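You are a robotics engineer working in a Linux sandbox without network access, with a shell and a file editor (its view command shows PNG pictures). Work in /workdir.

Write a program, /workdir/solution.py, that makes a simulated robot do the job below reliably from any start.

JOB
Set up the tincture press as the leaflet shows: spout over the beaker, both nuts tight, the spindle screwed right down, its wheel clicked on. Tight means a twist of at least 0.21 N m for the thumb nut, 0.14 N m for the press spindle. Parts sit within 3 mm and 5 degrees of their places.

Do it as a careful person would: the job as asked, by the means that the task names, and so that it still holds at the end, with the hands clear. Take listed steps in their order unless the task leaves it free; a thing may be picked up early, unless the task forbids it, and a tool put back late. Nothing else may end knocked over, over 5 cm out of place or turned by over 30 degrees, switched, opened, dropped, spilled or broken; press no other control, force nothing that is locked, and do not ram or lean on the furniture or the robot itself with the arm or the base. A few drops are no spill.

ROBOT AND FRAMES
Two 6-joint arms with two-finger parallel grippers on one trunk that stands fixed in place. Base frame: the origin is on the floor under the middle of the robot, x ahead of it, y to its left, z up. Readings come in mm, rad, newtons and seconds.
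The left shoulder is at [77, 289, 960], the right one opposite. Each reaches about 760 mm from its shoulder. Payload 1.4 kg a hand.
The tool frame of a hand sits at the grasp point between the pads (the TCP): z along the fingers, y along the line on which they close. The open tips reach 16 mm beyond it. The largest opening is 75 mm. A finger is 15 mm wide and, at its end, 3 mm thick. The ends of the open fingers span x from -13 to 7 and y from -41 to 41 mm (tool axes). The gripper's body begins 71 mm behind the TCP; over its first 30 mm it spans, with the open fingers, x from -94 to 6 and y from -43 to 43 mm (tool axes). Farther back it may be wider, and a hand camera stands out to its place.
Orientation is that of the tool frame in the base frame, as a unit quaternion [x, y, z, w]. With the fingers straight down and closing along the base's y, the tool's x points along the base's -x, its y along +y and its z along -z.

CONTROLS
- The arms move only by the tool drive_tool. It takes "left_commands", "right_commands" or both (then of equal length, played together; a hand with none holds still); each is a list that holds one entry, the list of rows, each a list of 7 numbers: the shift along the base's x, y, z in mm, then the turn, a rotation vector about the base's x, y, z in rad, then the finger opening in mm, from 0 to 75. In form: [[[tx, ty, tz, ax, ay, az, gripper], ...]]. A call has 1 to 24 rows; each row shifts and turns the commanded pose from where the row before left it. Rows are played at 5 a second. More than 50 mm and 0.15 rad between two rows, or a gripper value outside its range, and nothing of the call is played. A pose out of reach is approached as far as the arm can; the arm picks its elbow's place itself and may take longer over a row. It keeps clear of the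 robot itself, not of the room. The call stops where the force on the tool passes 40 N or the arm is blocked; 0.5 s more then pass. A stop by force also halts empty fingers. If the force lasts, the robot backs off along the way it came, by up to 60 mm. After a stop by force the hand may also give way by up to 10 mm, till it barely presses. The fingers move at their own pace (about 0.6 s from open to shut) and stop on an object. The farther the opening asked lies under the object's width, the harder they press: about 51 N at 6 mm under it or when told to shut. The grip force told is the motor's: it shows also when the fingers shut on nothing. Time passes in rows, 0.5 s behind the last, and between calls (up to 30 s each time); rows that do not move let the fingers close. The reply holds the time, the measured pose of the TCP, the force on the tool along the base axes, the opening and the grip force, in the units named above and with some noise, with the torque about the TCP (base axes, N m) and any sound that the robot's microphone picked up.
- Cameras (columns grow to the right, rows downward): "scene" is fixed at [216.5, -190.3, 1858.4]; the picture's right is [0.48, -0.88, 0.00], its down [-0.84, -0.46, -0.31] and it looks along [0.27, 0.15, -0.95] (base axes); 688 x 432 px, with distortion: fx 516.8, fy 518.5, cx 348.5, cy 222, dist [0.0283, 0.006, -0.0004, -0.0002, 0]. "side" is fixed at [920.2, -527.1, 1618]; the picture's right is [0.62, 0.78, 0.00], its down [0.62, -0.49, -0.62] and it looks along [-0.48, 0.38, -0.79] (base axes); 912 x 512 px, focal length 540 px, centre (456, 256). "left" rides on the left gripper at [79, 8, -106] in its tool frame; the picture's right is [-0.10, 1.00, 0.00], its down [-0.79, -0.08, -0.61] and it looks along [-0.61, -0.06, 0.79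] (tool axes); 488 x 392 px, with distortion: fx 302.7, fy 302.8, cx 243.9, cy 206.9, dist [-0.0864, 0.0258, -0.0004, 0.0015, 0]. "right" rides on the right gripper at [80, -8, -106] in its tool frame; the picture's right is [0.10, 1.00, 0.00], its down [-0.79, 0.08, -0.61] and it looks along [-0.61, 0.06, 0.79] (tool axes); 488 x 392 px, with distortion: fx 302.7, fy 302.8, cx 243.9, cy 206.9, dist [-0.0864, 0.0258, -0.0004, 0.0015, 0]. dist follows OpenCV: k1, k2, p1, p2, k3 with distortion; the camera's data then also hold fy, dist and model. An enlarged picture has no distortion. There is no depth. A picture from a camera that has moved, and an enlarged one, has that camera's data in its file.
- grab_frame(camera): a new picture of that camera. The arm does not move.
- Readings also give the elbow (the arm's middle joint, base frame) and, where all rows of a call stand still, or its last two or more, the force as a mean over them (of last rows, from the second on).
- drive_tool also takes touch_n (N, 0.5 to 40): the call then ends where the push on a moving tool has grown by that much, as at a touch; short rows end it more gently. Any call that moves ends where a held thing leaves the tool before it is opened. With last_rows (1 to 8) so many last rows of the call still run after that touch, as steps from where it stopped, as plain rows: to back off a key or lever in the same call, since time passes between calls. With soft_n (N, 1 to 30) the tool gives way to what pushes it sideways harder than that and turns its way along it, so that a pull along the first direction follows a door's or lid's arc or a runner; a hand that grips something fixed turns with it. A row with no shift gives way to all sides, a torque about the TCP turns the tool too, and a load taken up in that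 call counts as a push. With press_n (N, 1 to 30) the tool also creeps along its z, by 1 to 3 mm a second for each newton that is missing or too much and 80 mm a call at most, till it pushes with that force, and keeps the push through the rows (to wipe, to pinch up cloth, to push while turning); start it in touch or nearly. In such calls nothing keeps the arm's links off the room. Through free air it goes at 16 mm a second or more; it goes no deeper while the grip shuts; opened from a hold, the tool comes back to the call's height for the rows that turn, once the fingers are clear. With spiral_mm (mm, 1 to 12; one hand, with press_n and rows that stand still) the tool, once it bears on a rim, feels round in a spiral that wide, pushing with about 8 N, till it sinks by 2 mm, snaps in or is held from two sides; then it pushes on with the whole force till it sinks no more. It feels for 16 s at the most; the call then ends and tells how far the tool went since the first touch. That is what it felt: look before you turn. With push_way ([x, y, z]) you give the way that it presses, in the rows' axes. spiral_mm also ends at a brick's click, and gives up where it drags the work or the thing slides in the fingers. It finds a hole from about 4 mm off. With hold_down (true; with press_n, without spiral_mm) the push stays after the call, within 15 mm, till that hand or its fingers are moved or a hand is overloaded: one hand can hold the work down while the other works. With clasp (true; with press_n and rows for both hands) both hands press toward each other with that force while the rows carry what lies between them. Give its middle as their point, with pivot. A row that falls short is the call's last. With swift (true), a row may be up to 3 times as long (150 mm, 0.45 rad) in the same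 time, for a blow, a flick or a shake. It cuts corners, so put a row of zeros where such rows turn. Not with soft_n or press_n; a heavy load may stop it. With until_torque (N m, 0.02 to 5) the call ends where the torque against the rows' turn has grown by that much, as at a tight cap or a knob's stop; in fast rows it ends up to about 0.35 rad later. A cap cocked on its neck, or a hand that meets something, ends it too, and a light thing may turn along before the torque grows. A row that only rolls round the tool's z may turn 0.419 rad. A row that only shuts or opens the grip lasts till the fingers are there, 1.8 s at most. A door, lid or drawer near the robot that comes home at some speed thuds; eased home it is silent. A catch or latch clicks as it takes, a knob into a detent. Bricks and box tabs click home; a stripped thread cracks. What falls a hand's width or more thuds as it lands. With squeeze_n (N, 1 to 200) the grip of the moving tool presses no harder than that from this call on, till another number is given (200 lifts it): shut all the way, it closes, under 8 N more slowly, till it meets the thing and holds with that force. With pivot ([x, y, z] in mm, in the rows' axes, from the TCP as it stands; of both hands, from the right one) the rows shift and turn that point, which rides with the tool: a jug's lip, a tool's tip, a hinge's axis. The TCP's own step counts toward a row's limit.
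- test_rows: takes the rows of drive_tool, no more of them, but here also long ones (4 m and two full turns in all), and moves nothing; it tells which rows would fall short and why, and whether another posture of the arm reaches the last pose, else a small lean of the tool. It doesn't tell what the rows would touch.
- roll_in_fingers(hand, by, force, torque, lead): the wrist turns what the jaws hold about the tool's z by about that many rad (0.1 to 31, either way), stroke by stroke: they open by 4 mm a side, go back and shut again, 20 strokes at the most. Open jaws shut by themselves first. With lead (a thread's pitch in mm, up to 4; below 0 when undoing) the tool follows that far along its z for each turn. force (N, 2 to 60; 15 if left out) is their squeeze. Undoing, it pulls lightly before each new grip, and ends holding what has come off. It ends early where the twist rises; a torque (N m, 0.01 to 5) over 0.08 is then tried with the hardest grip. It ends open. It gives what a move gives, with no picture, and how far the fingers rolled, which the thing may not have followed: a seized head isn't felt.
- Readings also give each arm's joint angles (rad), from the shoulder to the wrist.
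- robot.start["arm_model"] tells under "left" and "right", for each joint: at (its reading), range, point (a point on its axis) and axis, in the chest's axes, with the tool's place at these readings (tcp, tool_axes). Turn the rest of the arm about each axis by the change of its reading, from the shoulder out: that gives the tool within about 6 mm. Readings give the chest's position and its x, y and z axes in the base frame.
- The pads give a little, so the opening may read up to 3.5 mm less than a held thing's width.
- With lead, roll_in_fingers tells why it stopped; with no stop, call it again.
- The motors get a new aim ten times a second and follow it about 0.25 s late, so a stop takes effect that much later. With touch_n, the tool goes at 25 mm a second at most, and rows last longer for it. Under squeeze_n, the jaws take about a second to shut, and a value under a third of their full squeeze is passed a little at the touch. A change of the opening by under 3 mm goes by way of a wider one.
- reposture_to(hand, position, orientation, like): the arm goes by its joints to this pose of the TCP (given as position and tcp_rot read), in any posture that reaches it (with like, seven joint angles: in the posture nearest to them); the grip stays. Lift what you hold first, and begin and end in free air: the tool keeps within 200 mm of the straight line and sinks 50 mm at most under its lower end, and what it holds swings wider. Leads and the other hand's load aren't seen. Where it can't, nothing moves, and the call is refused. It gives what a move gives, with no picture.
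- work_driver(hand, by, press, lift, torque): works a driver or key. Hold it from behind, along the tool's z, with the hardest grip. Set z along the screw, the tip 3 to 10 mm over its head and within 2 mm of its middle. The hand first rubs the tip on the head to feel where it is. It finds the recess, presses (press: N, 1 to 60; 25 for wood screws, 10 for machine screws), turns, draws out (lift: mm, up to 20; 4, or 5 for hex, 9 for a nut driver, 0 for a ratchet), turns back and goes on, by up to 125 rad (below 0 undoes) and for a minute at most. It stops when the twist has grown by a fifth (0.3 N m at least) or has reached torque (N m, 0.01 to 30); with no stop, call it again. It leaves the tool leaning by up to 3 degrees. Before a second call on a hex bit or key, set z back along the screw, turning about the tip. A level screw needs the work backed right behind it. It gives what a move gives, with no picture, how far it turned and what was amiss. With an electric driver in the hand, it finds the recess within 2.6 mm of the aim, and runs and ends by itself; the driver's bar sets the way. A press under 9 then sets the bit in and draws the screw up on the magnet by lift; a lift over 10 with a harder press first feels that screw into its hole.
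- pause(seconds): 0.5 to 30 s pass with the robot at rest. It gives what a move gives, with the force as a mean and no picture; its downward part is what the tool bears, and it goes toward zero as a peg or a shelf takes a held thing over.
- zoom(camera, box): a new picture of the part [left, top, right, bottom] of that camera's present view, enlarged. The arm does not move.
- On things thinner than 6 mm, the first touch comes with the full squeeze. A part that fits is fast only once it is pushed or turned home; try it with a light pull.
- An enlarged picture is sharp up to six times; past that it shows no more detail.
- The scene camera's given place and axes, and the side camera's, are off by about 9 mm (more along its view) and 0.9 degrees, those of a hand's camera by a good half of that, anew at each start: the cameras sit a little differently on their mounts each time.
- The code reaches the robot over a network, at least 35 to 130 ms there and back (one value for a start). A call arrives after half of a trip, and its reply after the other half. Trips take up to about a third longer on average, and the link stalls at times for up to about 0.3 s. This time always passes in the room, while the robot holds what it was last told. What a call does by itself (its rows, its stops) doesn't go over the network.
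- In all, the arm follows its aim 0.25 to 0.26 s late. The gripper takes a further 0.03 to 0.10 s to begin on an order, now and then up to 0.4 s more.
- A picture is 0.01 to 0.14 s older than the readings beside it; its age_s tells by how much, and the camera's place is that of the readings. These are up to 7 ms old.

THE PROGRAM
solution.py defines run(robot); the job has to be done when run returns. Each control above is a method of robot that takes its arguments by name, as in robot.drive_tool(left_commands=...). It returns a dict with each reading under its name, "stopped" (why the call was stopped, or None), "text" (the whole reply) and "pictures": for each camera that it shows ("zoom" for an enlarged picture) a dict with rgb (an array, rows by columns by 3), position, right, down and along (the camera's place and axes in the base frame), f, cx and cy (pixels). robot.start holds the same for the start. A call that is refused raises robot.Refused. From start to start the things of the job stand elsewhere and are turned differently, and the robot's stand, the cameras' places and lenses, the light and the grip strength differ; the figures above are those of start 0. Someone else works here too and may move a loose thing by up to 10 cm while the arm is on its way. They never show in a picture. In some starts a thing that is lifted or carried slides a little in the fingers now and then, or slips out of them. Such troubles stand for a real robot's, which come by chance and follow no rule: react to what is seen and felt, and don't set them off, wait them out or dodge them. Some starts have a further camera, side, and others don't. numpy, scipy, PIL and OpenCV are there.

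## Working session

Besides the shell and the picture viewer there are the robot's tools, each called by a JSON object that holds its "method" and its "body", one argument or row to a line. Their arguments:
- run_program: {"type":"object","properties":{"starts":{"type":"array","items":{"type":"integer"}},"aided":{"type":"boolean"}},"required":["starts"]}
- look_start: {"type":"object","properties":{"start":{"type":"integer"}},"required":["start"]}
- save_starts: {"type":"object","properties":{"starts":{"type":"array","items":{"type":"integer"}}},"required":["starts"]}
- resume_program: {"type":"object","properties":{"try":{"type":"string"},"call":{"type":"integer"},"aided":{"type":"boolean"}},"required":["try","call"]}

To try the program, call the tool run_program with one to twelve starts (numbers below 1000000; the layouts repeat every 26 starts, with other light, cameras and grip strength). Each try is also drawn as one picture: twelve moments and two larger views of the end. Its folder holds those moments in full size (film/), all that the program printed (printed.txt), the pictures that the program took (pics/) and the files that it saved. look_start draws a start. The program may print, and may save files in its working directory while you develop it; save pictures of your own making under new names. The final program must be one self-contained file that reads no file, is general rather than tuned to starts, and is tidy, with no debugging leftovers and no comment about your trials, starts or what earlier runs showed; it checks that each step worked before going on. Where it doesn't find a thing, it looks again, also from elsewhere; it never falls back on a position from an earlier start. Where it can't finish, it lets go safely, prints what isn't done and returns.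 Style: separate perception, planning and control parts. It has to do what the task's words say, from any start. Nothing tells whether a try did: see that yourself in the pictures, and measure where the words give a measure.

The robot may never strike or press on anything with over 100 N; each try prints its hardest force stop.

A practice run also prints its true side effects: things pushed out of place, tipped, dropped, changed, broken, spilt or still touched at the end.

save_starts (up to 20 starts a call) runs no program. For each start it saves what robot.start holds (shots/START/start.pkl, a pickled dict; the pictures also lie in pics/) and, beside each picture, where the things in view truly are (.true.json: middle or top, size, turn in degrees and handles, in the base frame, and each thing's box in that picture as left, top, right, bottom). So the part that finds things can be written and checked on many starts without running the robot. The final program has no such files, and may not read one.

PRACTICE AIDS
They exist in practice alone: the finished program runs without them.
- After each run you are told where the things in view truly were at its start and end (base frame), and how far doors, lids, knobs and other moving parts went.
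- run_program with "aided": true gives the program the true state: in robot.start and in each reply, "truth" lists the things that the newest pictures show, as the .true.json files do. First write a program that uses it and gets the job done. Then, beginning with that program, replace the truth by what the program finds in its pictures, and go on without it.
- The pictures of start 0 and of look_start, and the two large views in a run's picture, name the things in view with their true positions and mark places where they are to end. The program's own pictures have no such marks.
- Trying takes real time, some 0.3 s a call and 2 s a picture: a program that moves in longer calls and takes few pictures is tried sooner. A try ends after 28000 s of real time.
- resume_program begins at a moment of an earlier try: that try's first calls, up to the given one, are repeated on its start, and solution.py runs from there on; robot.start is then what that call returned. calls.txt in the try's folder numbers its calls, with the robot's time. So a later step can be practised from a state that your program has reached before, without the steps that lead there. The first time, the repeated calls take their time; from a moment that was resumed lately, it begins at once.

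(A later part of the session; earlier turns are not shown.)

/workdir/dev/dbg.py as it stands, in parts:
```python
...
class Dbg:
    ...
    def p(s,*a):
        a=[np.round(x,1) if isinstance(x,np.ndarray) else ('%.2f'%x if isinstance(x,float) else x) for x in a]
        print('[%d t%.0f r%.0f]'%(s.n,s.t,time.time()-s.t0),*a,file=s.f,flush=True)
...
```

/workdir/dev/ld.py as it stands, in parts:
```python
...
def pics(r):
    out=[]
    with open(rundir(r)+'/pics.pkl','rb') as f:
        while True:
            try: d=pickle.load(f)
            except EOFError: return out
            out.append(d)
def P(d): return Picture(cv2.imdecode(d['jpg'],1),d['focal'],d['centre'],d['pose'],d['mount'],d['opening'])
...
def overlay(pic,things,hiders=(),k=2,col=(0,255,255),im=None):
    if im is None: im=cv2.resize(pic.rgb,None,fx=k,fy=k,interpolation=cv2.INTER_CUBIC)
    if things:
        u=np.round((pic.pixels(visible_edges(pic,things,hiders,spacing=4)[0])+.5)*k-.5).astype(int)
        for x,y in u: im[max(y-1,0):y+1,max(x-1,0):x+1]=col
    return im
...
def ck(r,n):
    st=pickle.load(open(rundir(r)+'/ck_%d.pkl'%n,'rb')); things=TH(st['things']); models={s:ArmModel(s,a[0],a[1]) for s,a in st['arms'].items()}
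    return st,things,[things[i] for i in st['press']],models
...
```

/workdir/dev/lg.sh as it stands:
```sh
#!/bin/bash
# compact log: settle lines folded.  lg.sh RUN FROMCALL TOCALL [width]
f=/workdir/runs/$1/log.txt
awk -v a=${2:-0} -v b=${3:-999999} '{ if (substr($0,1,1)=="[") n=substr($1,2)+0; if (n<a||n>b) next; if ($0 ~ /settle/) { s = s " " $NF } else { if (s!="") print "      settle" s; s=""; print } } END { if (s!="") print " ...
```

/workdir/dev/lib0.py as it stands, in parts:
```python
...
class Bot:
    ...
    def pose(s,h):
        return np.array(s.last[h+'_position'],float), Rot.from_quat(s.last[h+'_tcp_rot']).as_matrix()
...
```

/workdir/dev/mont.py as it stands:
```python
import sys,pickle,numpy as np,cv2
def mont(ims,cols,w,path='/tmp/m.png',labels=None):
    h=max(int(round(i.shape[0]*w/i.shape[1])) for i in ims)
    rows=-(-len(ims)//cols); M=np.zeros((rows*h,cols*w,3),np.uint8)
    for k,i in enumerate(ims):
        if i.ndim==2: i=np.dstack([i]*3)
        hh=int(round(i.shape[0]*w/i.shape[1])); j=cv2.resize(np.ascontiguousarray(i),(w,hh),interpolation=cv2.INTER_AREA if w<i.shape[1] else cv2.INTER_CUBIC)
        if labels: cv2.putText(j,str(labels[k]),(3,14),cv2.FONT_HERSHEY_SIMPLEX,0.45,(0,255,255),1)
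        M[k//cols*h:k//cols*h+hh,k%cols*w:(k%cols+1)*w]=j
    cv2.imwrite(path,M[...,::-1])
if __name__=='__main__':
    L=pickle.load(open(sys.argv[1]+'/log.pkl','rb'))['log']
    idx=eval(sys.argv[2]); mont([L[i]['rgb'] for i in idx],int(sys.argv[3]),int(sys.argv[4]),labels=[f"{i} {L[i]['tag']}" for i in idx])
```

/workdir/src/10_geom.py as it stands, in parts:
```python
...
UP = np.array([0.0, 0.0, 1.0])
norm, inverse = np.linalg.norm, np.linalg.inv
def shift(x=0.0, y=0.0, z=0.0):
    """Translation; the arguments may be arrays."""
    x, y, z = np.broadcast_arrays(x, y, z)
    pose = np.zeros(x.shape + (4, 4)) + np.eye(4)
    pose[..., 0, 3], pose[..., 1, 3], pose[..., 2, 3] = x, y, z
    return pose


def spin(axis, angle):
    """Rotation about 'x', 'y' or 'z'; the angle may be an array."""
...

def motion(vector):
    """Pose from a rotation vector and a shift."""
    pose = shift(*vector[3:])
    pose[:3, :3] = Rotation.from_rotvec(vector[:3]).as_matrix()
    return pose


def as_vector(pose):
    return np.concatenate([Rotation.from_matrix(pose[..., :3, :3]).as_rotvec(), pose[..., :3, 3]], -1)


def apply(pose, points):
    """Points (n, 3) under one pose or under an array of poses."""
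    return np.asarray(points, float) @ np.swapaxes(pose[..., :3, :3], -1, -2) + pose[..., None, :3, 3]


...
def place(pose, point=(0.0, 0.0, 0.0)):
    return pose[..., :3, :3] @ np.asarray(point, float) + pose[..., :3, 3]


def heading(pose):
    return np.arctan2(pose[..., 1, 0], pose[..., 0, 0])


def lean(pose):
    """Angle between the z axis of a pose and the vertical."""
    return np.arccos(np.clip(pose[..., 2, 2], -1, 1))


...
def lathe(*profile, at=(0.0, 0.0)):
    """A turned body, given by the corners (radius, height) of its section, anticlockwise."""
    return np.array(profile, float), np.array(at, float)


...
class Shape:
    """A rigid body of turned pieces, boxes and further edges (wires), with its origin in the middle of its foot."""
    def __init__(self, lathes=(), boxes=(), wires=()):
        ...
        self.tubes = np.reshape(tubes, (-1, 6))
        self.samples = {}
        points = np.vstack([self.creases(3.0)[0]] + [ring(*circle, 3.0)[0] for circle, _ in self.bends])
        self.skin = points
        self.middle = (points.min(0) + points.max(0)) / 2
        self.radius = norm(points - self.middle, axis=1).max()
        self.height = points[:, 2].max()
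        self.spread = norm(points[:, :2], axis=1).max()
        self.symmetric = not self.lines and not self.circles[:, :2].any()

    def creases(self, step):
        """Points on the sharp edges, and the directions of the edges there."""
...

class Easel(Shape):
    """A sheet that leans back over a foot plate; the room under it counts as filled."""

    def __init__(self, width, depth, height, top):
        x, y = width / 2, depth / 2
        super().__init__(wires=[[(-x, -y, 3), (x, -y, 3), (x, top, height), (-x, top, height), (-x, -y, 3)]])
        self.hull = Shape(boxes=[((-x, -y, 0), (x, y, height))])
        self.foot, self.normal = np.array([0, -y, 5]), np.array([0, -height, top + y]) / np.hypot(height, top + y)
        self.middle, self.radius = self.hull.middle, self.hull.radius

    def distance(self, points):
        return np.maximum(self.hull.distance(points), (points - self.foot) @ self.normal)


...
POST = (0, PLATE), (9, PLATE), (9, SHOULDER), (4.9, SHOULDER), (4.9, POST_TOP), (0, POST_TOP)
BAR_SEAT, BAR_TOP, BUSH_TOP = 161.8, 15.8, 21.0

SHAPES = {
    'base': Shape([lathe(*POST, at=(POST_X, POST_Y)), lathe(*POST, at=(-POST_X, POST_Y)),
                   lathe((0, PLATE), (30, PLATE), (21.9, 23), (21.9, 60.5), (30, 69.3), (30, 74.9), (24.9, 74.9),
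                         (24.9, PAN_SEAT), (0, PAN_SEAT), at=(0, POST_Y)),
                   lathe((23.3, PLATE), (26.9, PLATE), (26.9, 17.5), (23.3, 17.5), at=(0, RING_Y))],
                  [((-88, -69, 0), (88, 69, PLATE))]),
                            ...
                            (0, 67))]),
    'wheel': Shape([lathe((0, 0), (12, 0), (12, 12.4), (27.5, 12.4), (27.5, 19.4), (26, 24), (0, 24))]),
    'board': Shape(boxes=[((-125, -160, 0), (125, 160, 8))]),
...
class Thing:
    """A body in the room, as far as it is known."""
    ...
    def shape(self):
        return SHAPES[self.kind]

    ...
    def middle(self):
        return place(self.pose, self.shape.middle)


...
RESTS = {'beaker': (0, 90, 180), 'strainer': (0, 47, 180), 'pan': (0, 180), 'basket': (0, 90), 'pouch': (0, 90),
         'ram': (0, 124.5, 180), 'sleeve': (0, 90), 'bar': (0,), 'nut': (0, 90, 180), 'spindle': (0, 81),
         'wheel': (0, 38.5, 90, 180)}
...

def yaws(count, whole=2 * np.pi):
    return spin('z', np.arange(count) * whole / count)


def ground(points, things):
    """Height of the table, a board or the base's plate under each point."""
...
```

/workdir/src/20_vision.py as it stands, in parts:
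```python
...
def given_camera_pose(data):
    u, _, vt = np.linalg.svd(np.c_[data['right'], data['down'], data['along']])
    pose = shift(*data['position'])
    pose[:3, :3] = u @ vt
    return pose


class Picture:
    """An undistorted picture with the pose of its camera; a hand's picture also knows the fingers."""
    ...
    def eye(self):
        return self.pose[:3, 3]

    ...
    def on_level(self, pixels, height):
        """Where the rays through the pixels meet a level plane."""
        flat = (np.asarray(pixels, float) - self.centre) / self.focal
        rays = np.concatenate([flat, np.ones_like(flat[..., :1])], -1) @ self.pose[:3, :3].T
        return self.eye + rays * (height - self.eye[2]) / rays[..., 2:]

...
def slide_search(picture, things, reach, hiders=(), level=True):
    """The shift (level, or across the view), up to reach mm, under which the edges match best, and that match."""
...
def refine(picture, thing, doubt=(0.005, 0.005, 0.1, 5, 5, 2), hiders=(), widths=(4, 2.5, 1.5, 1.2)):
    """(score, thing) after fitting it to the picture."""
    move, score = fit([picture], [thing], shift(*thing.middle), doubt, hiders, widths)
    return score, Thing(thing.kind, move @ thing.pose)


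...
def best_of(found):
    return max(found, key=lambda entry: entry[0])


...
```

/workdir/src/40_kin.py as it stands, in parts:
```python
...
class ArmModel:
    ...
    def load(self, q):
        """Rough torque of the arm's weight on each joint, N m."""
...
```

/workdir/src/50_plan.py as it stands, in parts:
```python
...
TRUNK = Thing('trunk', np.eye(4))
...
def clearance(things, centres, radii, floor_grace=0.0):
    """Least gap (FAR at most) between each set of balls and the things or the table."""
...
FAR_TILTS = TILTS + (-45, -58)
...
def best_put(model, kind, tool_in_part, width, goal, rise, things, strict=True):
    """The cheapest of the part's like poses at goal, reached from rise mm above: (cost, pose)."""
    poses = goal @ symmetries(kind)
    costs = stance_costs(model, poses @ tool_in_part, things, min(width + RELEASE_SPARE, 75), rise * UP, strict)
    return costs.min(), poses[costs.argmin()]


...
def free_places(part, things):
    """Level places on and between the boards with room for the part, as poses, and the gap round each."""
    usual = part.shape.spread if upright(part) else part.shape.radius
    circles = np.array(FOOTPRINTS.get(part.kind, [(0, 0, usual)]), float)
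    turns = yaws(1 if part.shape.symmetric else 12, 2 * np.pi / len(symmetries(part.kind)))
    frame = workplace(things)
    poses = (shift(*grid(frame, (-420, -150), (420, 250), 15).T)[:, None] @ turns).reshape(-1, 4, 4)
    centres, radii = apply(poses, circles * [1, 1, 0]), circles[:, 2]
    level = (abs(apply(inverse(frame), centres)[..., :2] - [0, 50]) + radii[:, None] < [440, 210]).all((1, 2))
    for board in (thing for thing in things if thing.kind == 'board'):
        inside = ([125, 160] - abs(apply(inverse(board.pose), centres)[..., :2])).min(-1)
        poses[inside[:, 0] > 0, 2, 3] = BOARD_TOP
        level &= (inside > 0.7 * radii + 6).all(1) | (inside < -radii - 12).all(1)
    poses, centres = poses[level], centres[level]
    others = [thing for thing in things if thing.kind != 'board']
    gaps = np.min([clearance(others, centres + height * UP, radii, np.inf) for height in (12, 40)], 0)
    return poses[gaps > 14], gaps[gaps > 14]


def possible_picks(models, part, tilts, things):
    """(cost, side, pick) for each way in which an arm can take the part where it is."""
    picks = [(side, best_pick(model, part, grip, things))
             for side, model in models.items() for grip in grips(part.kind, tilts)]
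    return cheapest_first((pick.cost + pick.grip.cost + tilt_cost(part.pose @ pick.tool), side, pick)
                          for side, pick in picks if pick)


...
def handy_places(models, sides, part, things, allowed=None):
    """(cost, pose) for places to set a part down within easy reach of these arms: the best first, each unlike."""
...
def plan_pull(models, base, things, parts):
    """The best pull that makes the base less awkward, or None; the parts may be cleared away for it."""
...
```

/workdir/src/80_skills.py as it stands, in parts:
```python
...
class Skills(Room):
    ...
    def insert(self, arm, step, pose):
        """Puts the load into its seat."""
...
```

```bash
cd /workdir; dev/lg.sh 024_start52 85 700 170 | grep -vE "sight|settle|mount|check|found of|load|press|hover|entered|lowered|between|width" | head -60; cat > /tmp/c.py <<'E'
import sys; sys.path.insert(0,'/workdir/dev')
from ld import *
st,things,press,models=ck('024_start52',226)
for t in things: print(t.kind,t.middle.round(),round(np.degrees(heading(t.pose))))
part=[t for t in things if t.kind=='basket'][0]
ob=[t for t in things if t is not part]+[TRUNK]
t0=time.time(); picks=possible_picks(models,part,FAR_TILTS,ob); print([(round(c,1),s,round(np.degrees(np.pi-lean(part.pose@p.tool)))) for c,s,p in picks],time.time()-t0)
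E
python3 /tmp/c.py
```

```text
[85 t180] found basket 0.83 [382. -72. 768.] l0 of ['basket', 'wheel'] #20
[91 t180] found wheel 0.66 [345. -337. 760.] l1 of ['wheel'] #21
[91 t180] transfer pouch to [469.1 303.3 748.] lean 0.00
[91 t180] take pouch left cost 0.88 tilt -0.00 open 65 back [0. 0. 45.]
[94 t213] inspect pouch 0.64 shift [0.1 0. 3.1] at [310.4 38.8 765.3] lean 0.48 TRUE [307, 40, 762] [740, 784] y-19 t0 #22
[104 t226] down [468.2 304.7 772.2] [2.1 -2.7 -1.2 0.4 1.7 2.2]
[107 t230] SETBACK the basket cannot be moved out of the way
[123 t238] found wheel 0.65 [345. -337. 760.] l1 of ['wheel'] #27
[123 t238] SETBACK the basket cannot be moved out of the way
[138 t238] found wheel 0.65 [345. -337. 760.] l1 of ['wheel'] #30
[138 t238] SETBACK the basket cannot be moved out of the way
[153 t238] found wheel 0.66 [345. -337. 760.] l1 of ['wheel'] #33
[153 t238] SETBACK the basket cannot be moved out of the way
[168 t238] found wheel 0.67 [345. -337. 760.] l1 of ['wheel'] #36
[168 t238] SETBACK the basket cannot be moved out of the way
[183 t238] found wheel 0.66 [345. -337. 760.] l1 of ['wheel'] #39
[183 t238] SETBACK the basket cannot be moved out of the way
[198 t238] found wheel 0.66 [345. -337. 760.] l1 of ['wheel'] #42
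[198 t238] SETBACK the basket cannot be moved out of the way
[198 t238] CHECKPOINT base 198
[198 t238] take beaker left cost 1.77 tilt -30.00 open 62 back [0. 0. 45.]
[201 t409] inspect beaker 0.87 shift [-0.4 0.9 2.8] at [298.1 305.8 771.6] lean 0.22 TRUE [294, 305, 769] [748, 790] y46 t0 #43
[207 t415] bring 1.53 0.00
[220 t429] inserted [0.6 0.8 -3.1 -0.8 -0. -0.7]
[225 t433] placed 0.93 [-3.8 -2.7 -0. -1.1 0.2 -0.4] TRUE [501, -14, 775] [754, 796] y84 t0 #53
[226 t433] DONE beaker in its ring TRUE [501, -14, 775] [754, 796] y84 t0 want [504.1 -15.1 775.] #54
[226 t433] CHECKPOINT beaker 226
[226 t433] take strainer left cost 1.84 tilt -30.00 open 65 back [0. 0. 45.]
[228 t438] inspect strainer 0.63 shift [-3.4 2.7 1.3] at [572.6 294.5 760.7] lean 1.54 TRUE [571, 294, 759] [748, 771] y-75 t0 #55
[235 t446] bring 5.18 0.00
[245 t457] inserted [-2.9 18.4 2.1 1.4 0.5 0.9]
[250 t461] placed 0.64 [-0.1 22.1 -0.2 1. 0.3 1.2] TRUE [504, -16, 793] [782, 805] y-111 t0 #65
[251 t461] DONE strainer on the beaker TRUE [504, -16, 793] [782, 805] y-111 t0 want [504.2 -15.1 792.9] #66
[251 t461] CHECKPOINT strainer 251
[251 t461] transfer pan to [570.7 381.2 748.] lean 0.00
[251 t461] take pan left cost 2.27 tilt -15.00 open 19.50 back [0. 0. 45.]
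[253 t470] inspect pan 0.57 shift [-11. 19.2 1.4] at [569.6 437.6 759.8] lean 0.90 TRUE [574, 420, 759] [748, 771] y69 t0 #67
[253 t470] SETBACK the pan cannot be taken as planned
[269 t477] found wheel 0.65 [345. -337. 760.] l1 of ['wheel'] #70
[269 t477] transfer pan to [570.7 381.2 748.] lean 0.00
[269 t477] take pan left cost 2.02 tilt -30.00 open 36.60 back [0. 0. 45.]
[272 t511] inspect pan 0.60 shift [-12.7 -18.1 0.2] at [556.9 419.6 760.] lean 1.38 TRUE [574, 420, 759] [748, 771] y69 t0 #71
[272 t511] SETBACK the pan cannot be taken as planned
[289 t520] found wheel 0.65 [345. -337. 760.] l1 of ['wheel'] #74
[289 t520] take pan left cost 2.38 tilt -30.00 open 36.60 back [0. 0. 45.]
[291 t552] inspect pan 0.54 shift [13.8 18.6 -0.6] at [570.8 438.1 759.4] lean 0.85 TRUE [574, 420, 759] [748, 771] y69 t0 #75
[291 t552] SETBACK the pan cannot be taken as planned
[307 t560] found wheel 0.65 [345. -337. 760.] l1 of ['wheel'] #78
[307 t560] transfer pan to [570.7 381.2 748.] lean 0.00
[307 t560] take pan left cost 3.57 tilt -30.00 open 36.60 back [0. 0. 45.]
[310 t595] inspect pan 0.60 shift [2.2 -22.1 0.4] at [573. 416. 759.8] lean 0.98 TRUE [574, 420, 759] [748, 771] y69 t0 #79
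[313 t603] inspect pan 0.57 shift [-12.8 17.7 0.] at [560.2 433.7 759.8] lean 0.75 TRUE [574, 420, 759] [748, 771] y69 t0 #80
[313 t603] SETBACK the pan cannot be taken as planned
[330 t612] found wheel 0.64 [345. -337. 760.] l1 of ['wheel'] #83
[330 t612] take pan left cost 2.19 tilt -30.00 open 36.60 back [0. 0. 45.]
[333 t641] inspect pan 0.66 shift [20.2 -14.4 -0.3] at [580.4 419.3 759.5] lean 1.05 TRUE [574, 420, 759] [748, 771] y69 t0 #84
[333 t641] SETBACK the pan cannot be taken as planned
[350 t649] found wheel 0.65 [345. -337. 760.] l1 of ['wheel'] #87
[350 t649] transfer pan to [570.7 381.2 748.] lean 0.00
[350 t649] take pan left cost 2.17 tilt -15.00 open 19.50 back [0. 0. 45.]
base [543.  -9. 834.] -81
board [ 467. -347.  744.] -90
board [449. 308. 744.] -90
ring [354. 233. 756.] -90
block [ 576. -413.  760.] -90
pin [ 577. -263.  755.] -90
pin [ 577. -318.  755.] -90
leaflet [784. -34. 877.] -83
sleeve [ 321. -118.  769.] 0
sleeve [ 562. -186.  769.] 1
bar [ 518. -489.  750.] 1
nut [ 277. -277.  748.] 1
ram [464. 192. 765.] 1
spindle [ 515. -368.  781.] 0
strainer [576. 292. 759.] 1
nut [ 439. -192.  748.] 1
pan [581. 418. 758.] 68
basket [382. -72. 768.] 0
pouch [468. 305. 770.] 45
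wheel [ 345. -337.  760.] 0
beaker [504. -15. 775.] 39
[(np.float64(0.7), 'right', 0), (np.float64(1.1), 'right', 12), (np.float64(1.3), 'left', 0), (np.float64(1.7), 'left', 12), (np.float64(1.9), 'right', 15), (np.float64(2.1), 'right', 24), (np.float64(2.2), 'left', 15), (np.float64(2.5), 'left', 24), (np.float64(2.5), 'right', 30), (np.float64(2.9), 'right', 34), (np.float64(3.1), 'left', 30), (np.float64(3.4), 'left', 34), (np.float64(3.6), 'right', 45), (np.float64(3.8), 'right', 45), (np.float64(4.1), 'left', 45), (np.float64(5.4), 'right', 58), (np.float64(5.5), 'left', 45), (np.float64(5.5), 'left', 58)] 0.3811013698577881
```

```bash
cd /workdir; cat >> /tmp/c.py <<'E'
beaker=[t for t in things if t.kind=='beaker'][0]; beaker.pose=shift(298,305,748)
ob=[t for t in things if t is not part]+[TRUNK]
loose=[t for t in things if t.kind in RESTS]
pull=plan_pull(models,press[0],things+[TRUNK],loose); print(pull.way,[b.kind for b in pull.blockers],place(pull.end))
allowed=partial(clear_of_plate,pull.poses,part.shape.spread+45)
poses,gaps=free_places(part,ob); print(len(poses),allowed(place(poses)).sum())
for c,p in itertools.islice(handy_places(models,('left','left'),part,ob,allowed),20):
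    print(round(c,1),place(p),[round(min(best_put(models[s],'basket',k.tool,58,p,20,ob)[0] for _,s2,k in picks if s2==s),1) for s in models])
im=np.full((900,1300,3),255,np.uint8); px=lambda p:(int(650-p[1]),int(900-p[0]))
for t in ob+[part]:
    if t.kind!='trunk':
      for p in apply(t.pose,t.shape.skin): cv2.circle(im,px(p),1,(0,0,0),-1)
for p,a in zip(place(poses),allowed(place(poses))): cv2.circle(im,px(p),3,(0,160,0) if a else (0,0,255),-1)
cv2.imwrite('/tmp/m.png',im)
E
python3 /tmp/c.py | tail -22
```

```text
block [ 576. -413.  760.] -90
pin [ 577. -263.  755.] -90
pin [ 577. -318.  755.] -90
leaflet [784. -34. 877.] -83
sleeve [ 321. -118.  769.] 0
sleeve [ 562. -186.  769.] 1
bar [ 518. -489.  750.] 1
nut [ 277. -277.  748.] 1
ram [464. 192. 765.] 1
spindle [ 515. -368.  781.] 0
strainer [576. 292. 759.] 1
nut [ 439. -192.  748.] 1
pan [581. 418. 758.] 68
basket [382. -72. 768.] 0
pouch [468. 305. 770.] 45
wheel [ 345. -337.  760.] 0
beaker [504. -15. 775.] 39
[(np.float64(0.7), 'right', 0), (np.float64(1.1), 'right', 12), (np.float64(1.3), 'left', 0), (np.float64(1.7), 'left', 12), (np.float64(1.9), 'right', 15), (np.float64(2.1), 'right', 24), (np.float64(2.2), 'left', 15), (np.float64(2.5), 'left', 24), (np.float64(2.5), 'right', 30), (np.float64(2.9), 'right', 34), (np.float64(3.1), 'left', 30), (np.float64(3.4), 'left', 34), (np.float64(3.6), 'right', 45), (np.float64(3.8), 'right', 45), (np.float64(4.1), 'left', 45), (np.float64(5.4), 'right', 58), (np.float64(5.5), 'left', 45), (np.float64(5.5), 'left', 58)] 0.37939953804016113
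[-193.19   51.76    0.  ] ['basket'] [395.15  55.   740.  ]
7 7
120.0 [ 679.83 -351.1   740.  ] [np.float64(inf), np.float64(1.0)]
149.9 [ 696.29 -410.67  740.  ] [np.float64(inf), np.float64(1.7)]
```

View /tmp/m.png

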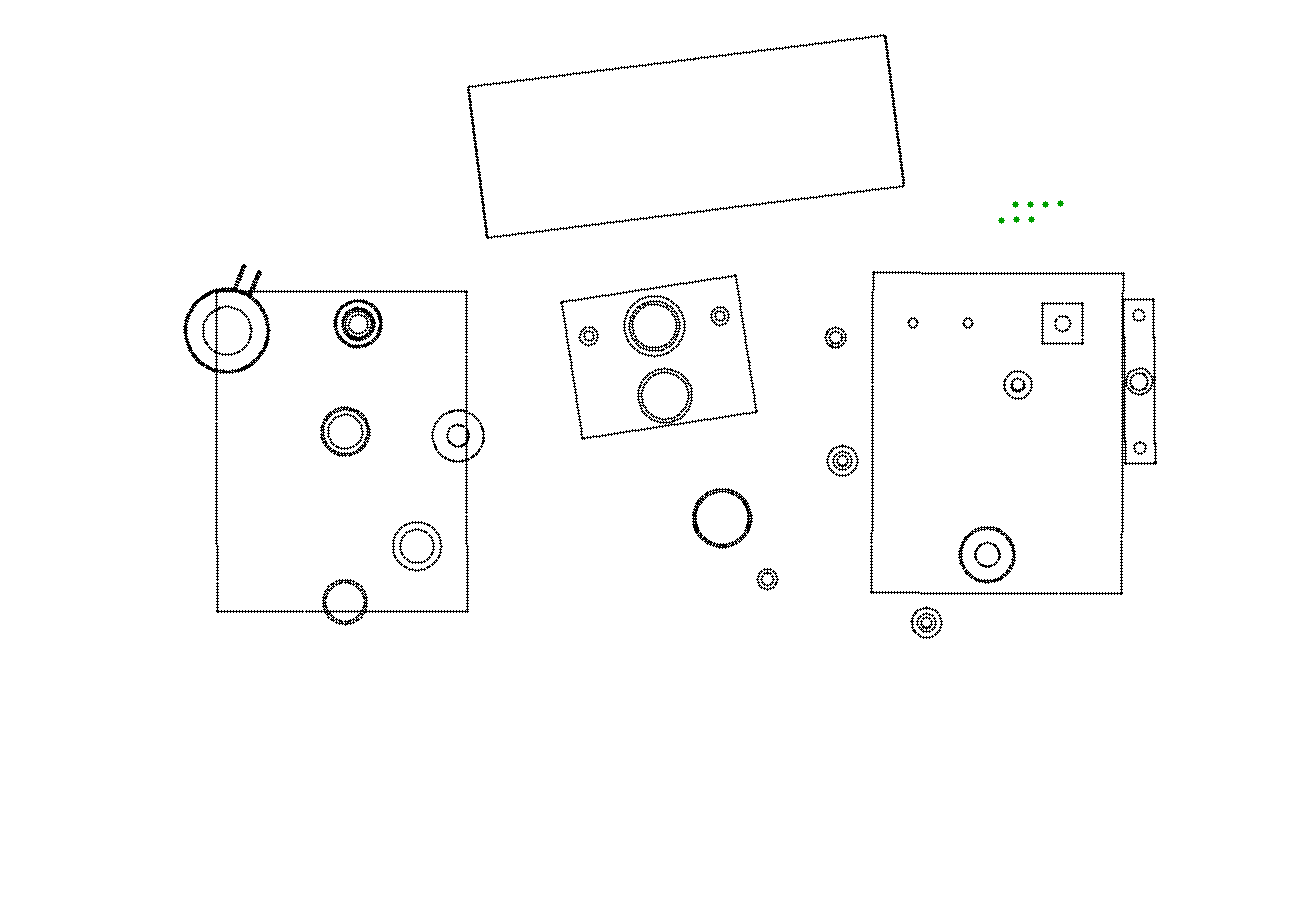

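```bash
cd /workdir; cp -r src /tmp/src_ctx5; python3 - <<'E'
import re
def sub(f,a,b,n=1):
    s=open(f).read(); assert s.count(a)>=1,(f,a); assert n!=1 or s.count(a)==1,(f,a,s.count(a)); open(f,'w').write(s.replace(a,b))
g='src/10_geom.py'; p='src/50_plan.py'; v='src/20_vision.py'; sv='src/30_survey.py'
sub(p,"clearance(others, centres + height * UP, radii, np.inf)","clearance(others, centres + height * UP, radii, 1e3)")
sub(g,'''        self.symmetric = not self.lines and not self.circles[:, :2].any()
''','''        self.symmetric = not self.lines and not self.circles[:, :2].any()
        self.looks = yaws(1)
''')
sub(g,'''def yaws(count, whole=2 * np.pi):
    return spin('z', np.arange(count) * whole / count)


''','')
sub(g,'''def motion(vector):''','''def yaws(count, whole=2 * np.pi):
    return spin('z', np.arange(count) * whole / count)


def motion(vector):''')
sub(g,'''class Easel(Shape):''','''class Star(Shape):
    """A turned body whose rims, each (radius of the tips, radius of the notches, height), have so many tips.

    It is handled like a round one; looks holds the turns about its axis in which it looks different.
    """

    def __init__(self, profile, rims, tips):
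        super().__init__([lathe(*profile)])
        turns = yaws(2 * tips)
        corners = [[place(turn, (rim[k % 2], 0, rim[2])) for k, turn in enumerate(turns)] for rim in rims]
        self.lines = [(wire[k - 1], wire[k]) for wire in corners for k in range(len(wire))]
        self.lines += [(low[k], high[k]) for low, high in zip(corners, corners[1:]) for k in range(0, len(low), 2)]
        self.circles = self.circles[self.circles[:, 2] < min(rim[1] for rim in rims) - 2]
        self.flanks, self.samples, self.looks = self.flanks[:1], {}, yaws(5, 2 * np.pi / tips)


class Easel(Shape):''')
sub(g,"""Shape([lathe((0, 0), (12, 0), (12, 12.4), (27.5, 12.4), (27.5, 19.4), (26, 24), (0, 24))]),""",
"""Star([(0, 0), (12, 0), (12, 12), (26.6, 12), (26.6, 21), (24.3, 24), (0, 24)],
                  [(28.5, 26.6, 12), (28.5, 26.6, 21), (26, 24.3, 24)], WHEEL_TIPS),""")
sub(g,"BAR_SEAT, BAR_TOP, BUSH_TOP = 161.8, 15.8, 21.0","BAR_SEAT, BAR_TOP, BUSH_TOP = 161.8, 15.8, 21.0\nWHEEL_TIPS = 14")
E
cat > /tmp/w.py <<'E'
import sys; sys.path.insert(0,'/workdir/dev')
from ld import *
from scipy.optimize import minimize
old=pickle.load(open('runs/010_start0/log.pkl','rb'))['log']
ps=[]
for i in (54,55,30,31):
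    e=old[i]; pic=Picture(e['rgb'],e['f'],(e['cx'],e['cy']),given_camera_pose(e))
    t=[t for t in e['truth'] if t['name']=='hand wheel'][0]
    red=(e['rgb'][...,0].astype(float)/(e['rgb'][...,1]+10.))>2; y,x=np.nonzero(red)
    c=pic.on_level([np.median(x),np.median(y)],768); ps.append((pic,shift(c[0],c[1],748)))
L=pics('024_start1')
for i in (309,310,311): ps.append((P(L[i]),L[i]['things'][0][1]))
def mk(x):
    rp,rv,z0,z1,tp=x; return Star([(0,0),(12,0),(12,z0),(rv,z0),(rv,z1),(tp*rv/rp,24),(0,24)],[(rp,rv,z0),(rp,rv,z1),(tp,tp*rv/rp,24)],14)
def fitall(poses,first=False):
    out=[]
    for (pic,_),pose in zip(ps,poses):
        c=[]
        for turn in (SHAPES['wheel'].looks if first else [np.eye(4)]):
            th=Thing('wheel',pose@turn)
            if first: th.pose=slide_search(pic,[th],8,level=False)[0]@th.pose
            c.append(refine(pic,th,(.08,.08,.1,5,5,10),widths=(6,4,2.5,1.5,1.2) if first else (2.5,1.5,1.2)))
        out.append(best_of(c))
    return [o[0] for o in out],[o[1].pose for o in out]
x=np.array([28.5,26.6,12,21,26.]); SHAPES['wheel']=mk(x); s,poses=fitall([p for _,p in ps],True); print(np.round(s,2))
for it in range(3):
  for k,st in ((1,.15),(2,.5),(3,.4),(4,.2)):
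    best=(np.mean(s),x,poses,s)
    for d in (-2,-1,1,2):
        y=x.copy(); y[k]+=d*st; SHAPES['wheel']=mk(y); s2,p2=fitall(poses)
        if np.mean(s2)>best[0]: best=(np.mean(s2),y,p2,s2)
    _,x,poses,s=best
  print(x,np.round(s,2))
SHAPES['wheel']=mk(x)
for (pic,p0),p in zip(ps,poses): print(as_vector(inverse(p0)@p)*[1e3,1e3,1e3,1,1,1], 'lean',np.degrees(lean(p)))
mont([overlay(pic,[Thing('wheel',p)]) for (pic,_),p in zip(ps,poses)][:2]+[overlay(pic,[Thing('wheel',p)]) for (pic,_),p in zip(ps,poses)][5:],2,800)
E
python3 /tmp/w.py
```

```text
Traceback (most recent call last):
  File "/tmp/w.py", line 8, in <module>
    t=[t for t in e['truth'] if t['name']=='hand wheel'][0]
                                ~^^^^^^^^
TypeError: string indices must be integers, not 'str'
```

View /tmp/m.png

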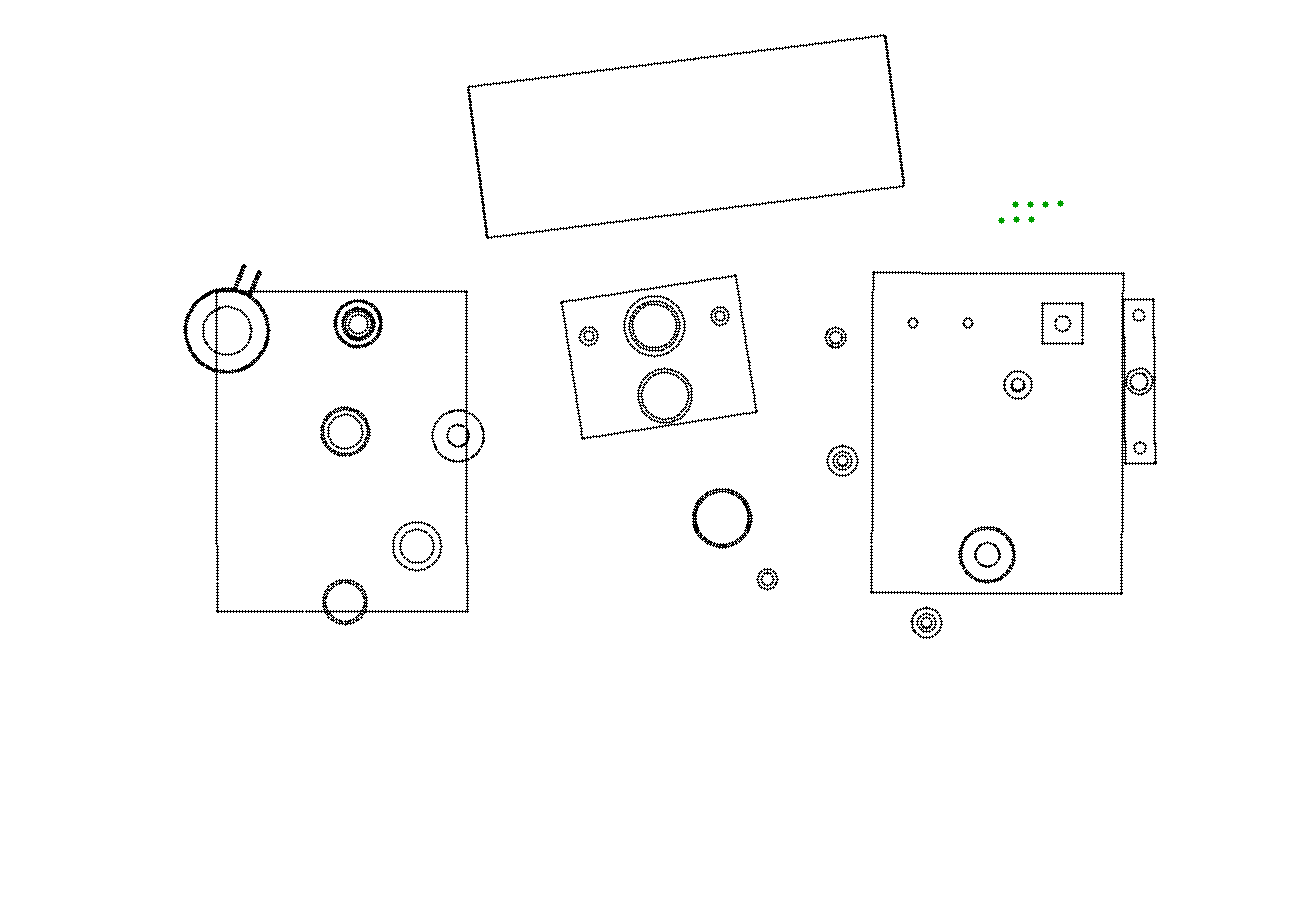

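```bash
cd /workdir; sed -i "/t=\[t for t in e\['truth'\]/d" /tmp/w.py; python3 /tmp/w.py
```

```text
[0.36 0.57 0.61 0.48 0.55 0.47 0.45]
[28.5  26.75 13.   21.4  25.6 ] [0.36 0.64 0.62 0.54 0.65 0.63 0.56]
[28.5 26.6 14.  21.4 25.6] [0.35 0.64 0.62 0.58 0.65 0.63 0.58]
[28.5 26.6 14.  21.4 25.6] [0.35 0.64 0.62 0.58 0.65 0.63 0.58]
[ 41.13   3.18 102.52   6.16  -3.55  18.5 ] lean 2.3625109438978518
[ -1.3   25.17 123.11   0.83   0.02   0.43] lean 1.4431723804105316
[  5.51   4.35 150.62   2.93  -1.5    5.89] lean 0.4017364186215446
[-119.98  -76.74  154.92    2.6    -2.06   -3.83] lean 8.151843746572043
[-17.02   8.28 394.42  -2.21   0.11   1.72] lean 0.8367380103071635
[-42.75  25.72 -53.56   0.2   -0.97   1.77] lean 0.7087310617121791
[-61.56  60.95 -57.15   0.24  -1.74   0.94] lean 2.838040953564541
```

View /tmp/m.png

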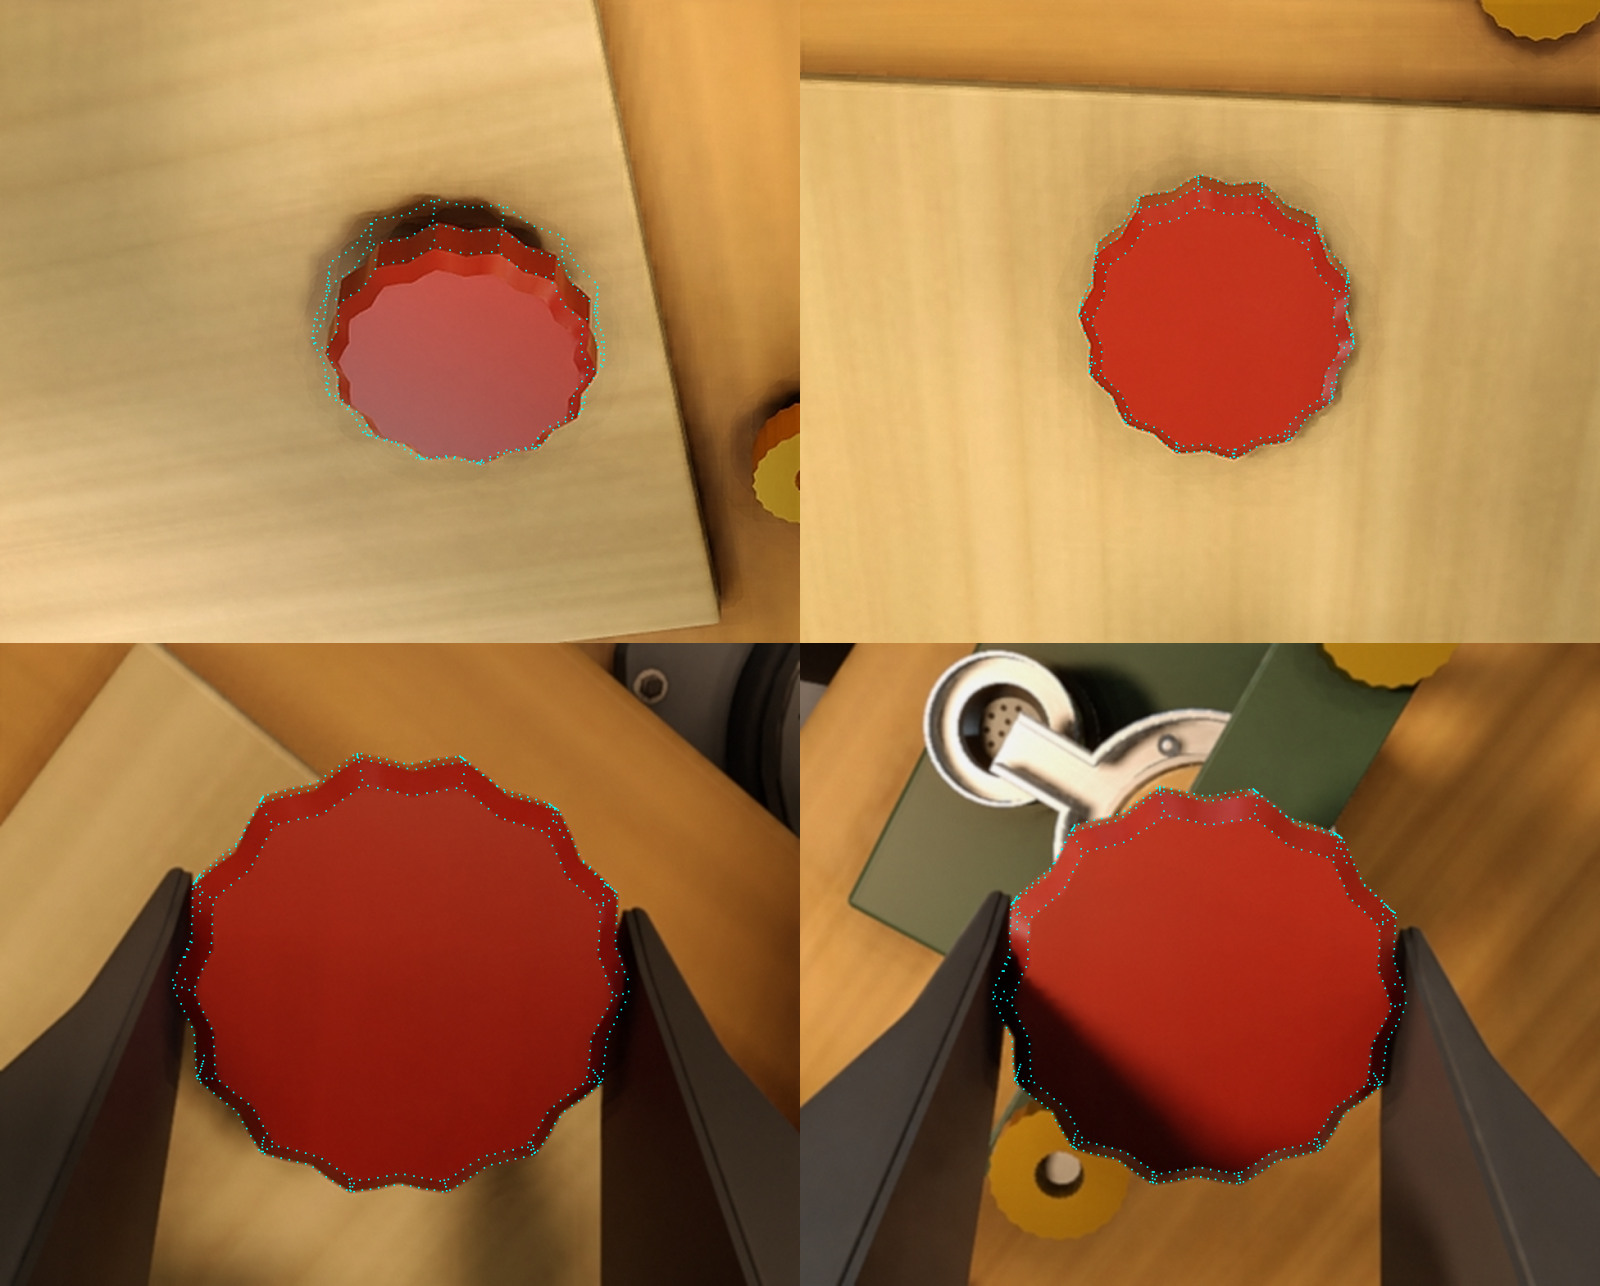

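```bash
cd /workdir; python3 - <<'E'
s=open('/tmp/w.py').read()
s=s.replace("x=np.array([28.5,26.6,12,21,26.])","""pic,p0=ps[0]; c=[]
SHAPES['wheel']=mk([28.5,26.6,12,21,25.6])
for dz in (-15,-8,0,8):
  for turn in SHAPES['wheel'].looks:
    cc=pic.on_level([460/1.639,367/1.639],772+dz); c.append(refine(pic,Thing('wheel',shift(cc[0],cc[1],748+dz)@turn),(.08,.08,.1,5,5,10),widths=(4,2.5,1.5,1.2)))
b=best_of(c); print(b[0]); ps[0]=(pic,b[1].pose); ps[3]=ps[0]
x=np.array([28.5,26.6,12,21,25.6])""")
open('/tmp/w.py','w').write(s)
E
python3 /tmp/w.py
```

```text
0.6803510444220607
[0.68 0.62 0.59 0.68 0.64 0.6  0.54]
[28.5 26.6 13.  21.4 25.6] [0.74 0.64 0.62 0.74 0.65 0.64 0.57]
[28.5 26.6 13.5 21.4 25.6] [0.75 0.64 0.63 0.75 0.65 0.64 0.57]
[28.5 26.6 13.5 21.4 25.6] [0.75 0.64 0.63 0.75 0.65 0.64 0.57]
[-5.07  0.57 -1.33 -0.58 -1.15  0.99] lean 2.307291329108314
[ -2.61  21.98 122.63   1.05  -0.02   0.07] lean 1.2674642187091096
[  6.02   5.94 150.92   2.04  -1.19   4.74] lean 0.4839849251869208
[-5.07  0.57 -1.33 -0.58 -1.15  0.99] lean 2.307291329108314
[-18.2    2.98 -54.36  -2.18   0.12   1.7 ] lean 0.8305614959167269
[-42.11  25.47 -53.34   0.21  -0.95   1.75] lean 0.6816741210186655
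[-61.25  60.61 -56.9    0.25  -1.73   0.91] lean 2.8121335568498256
```

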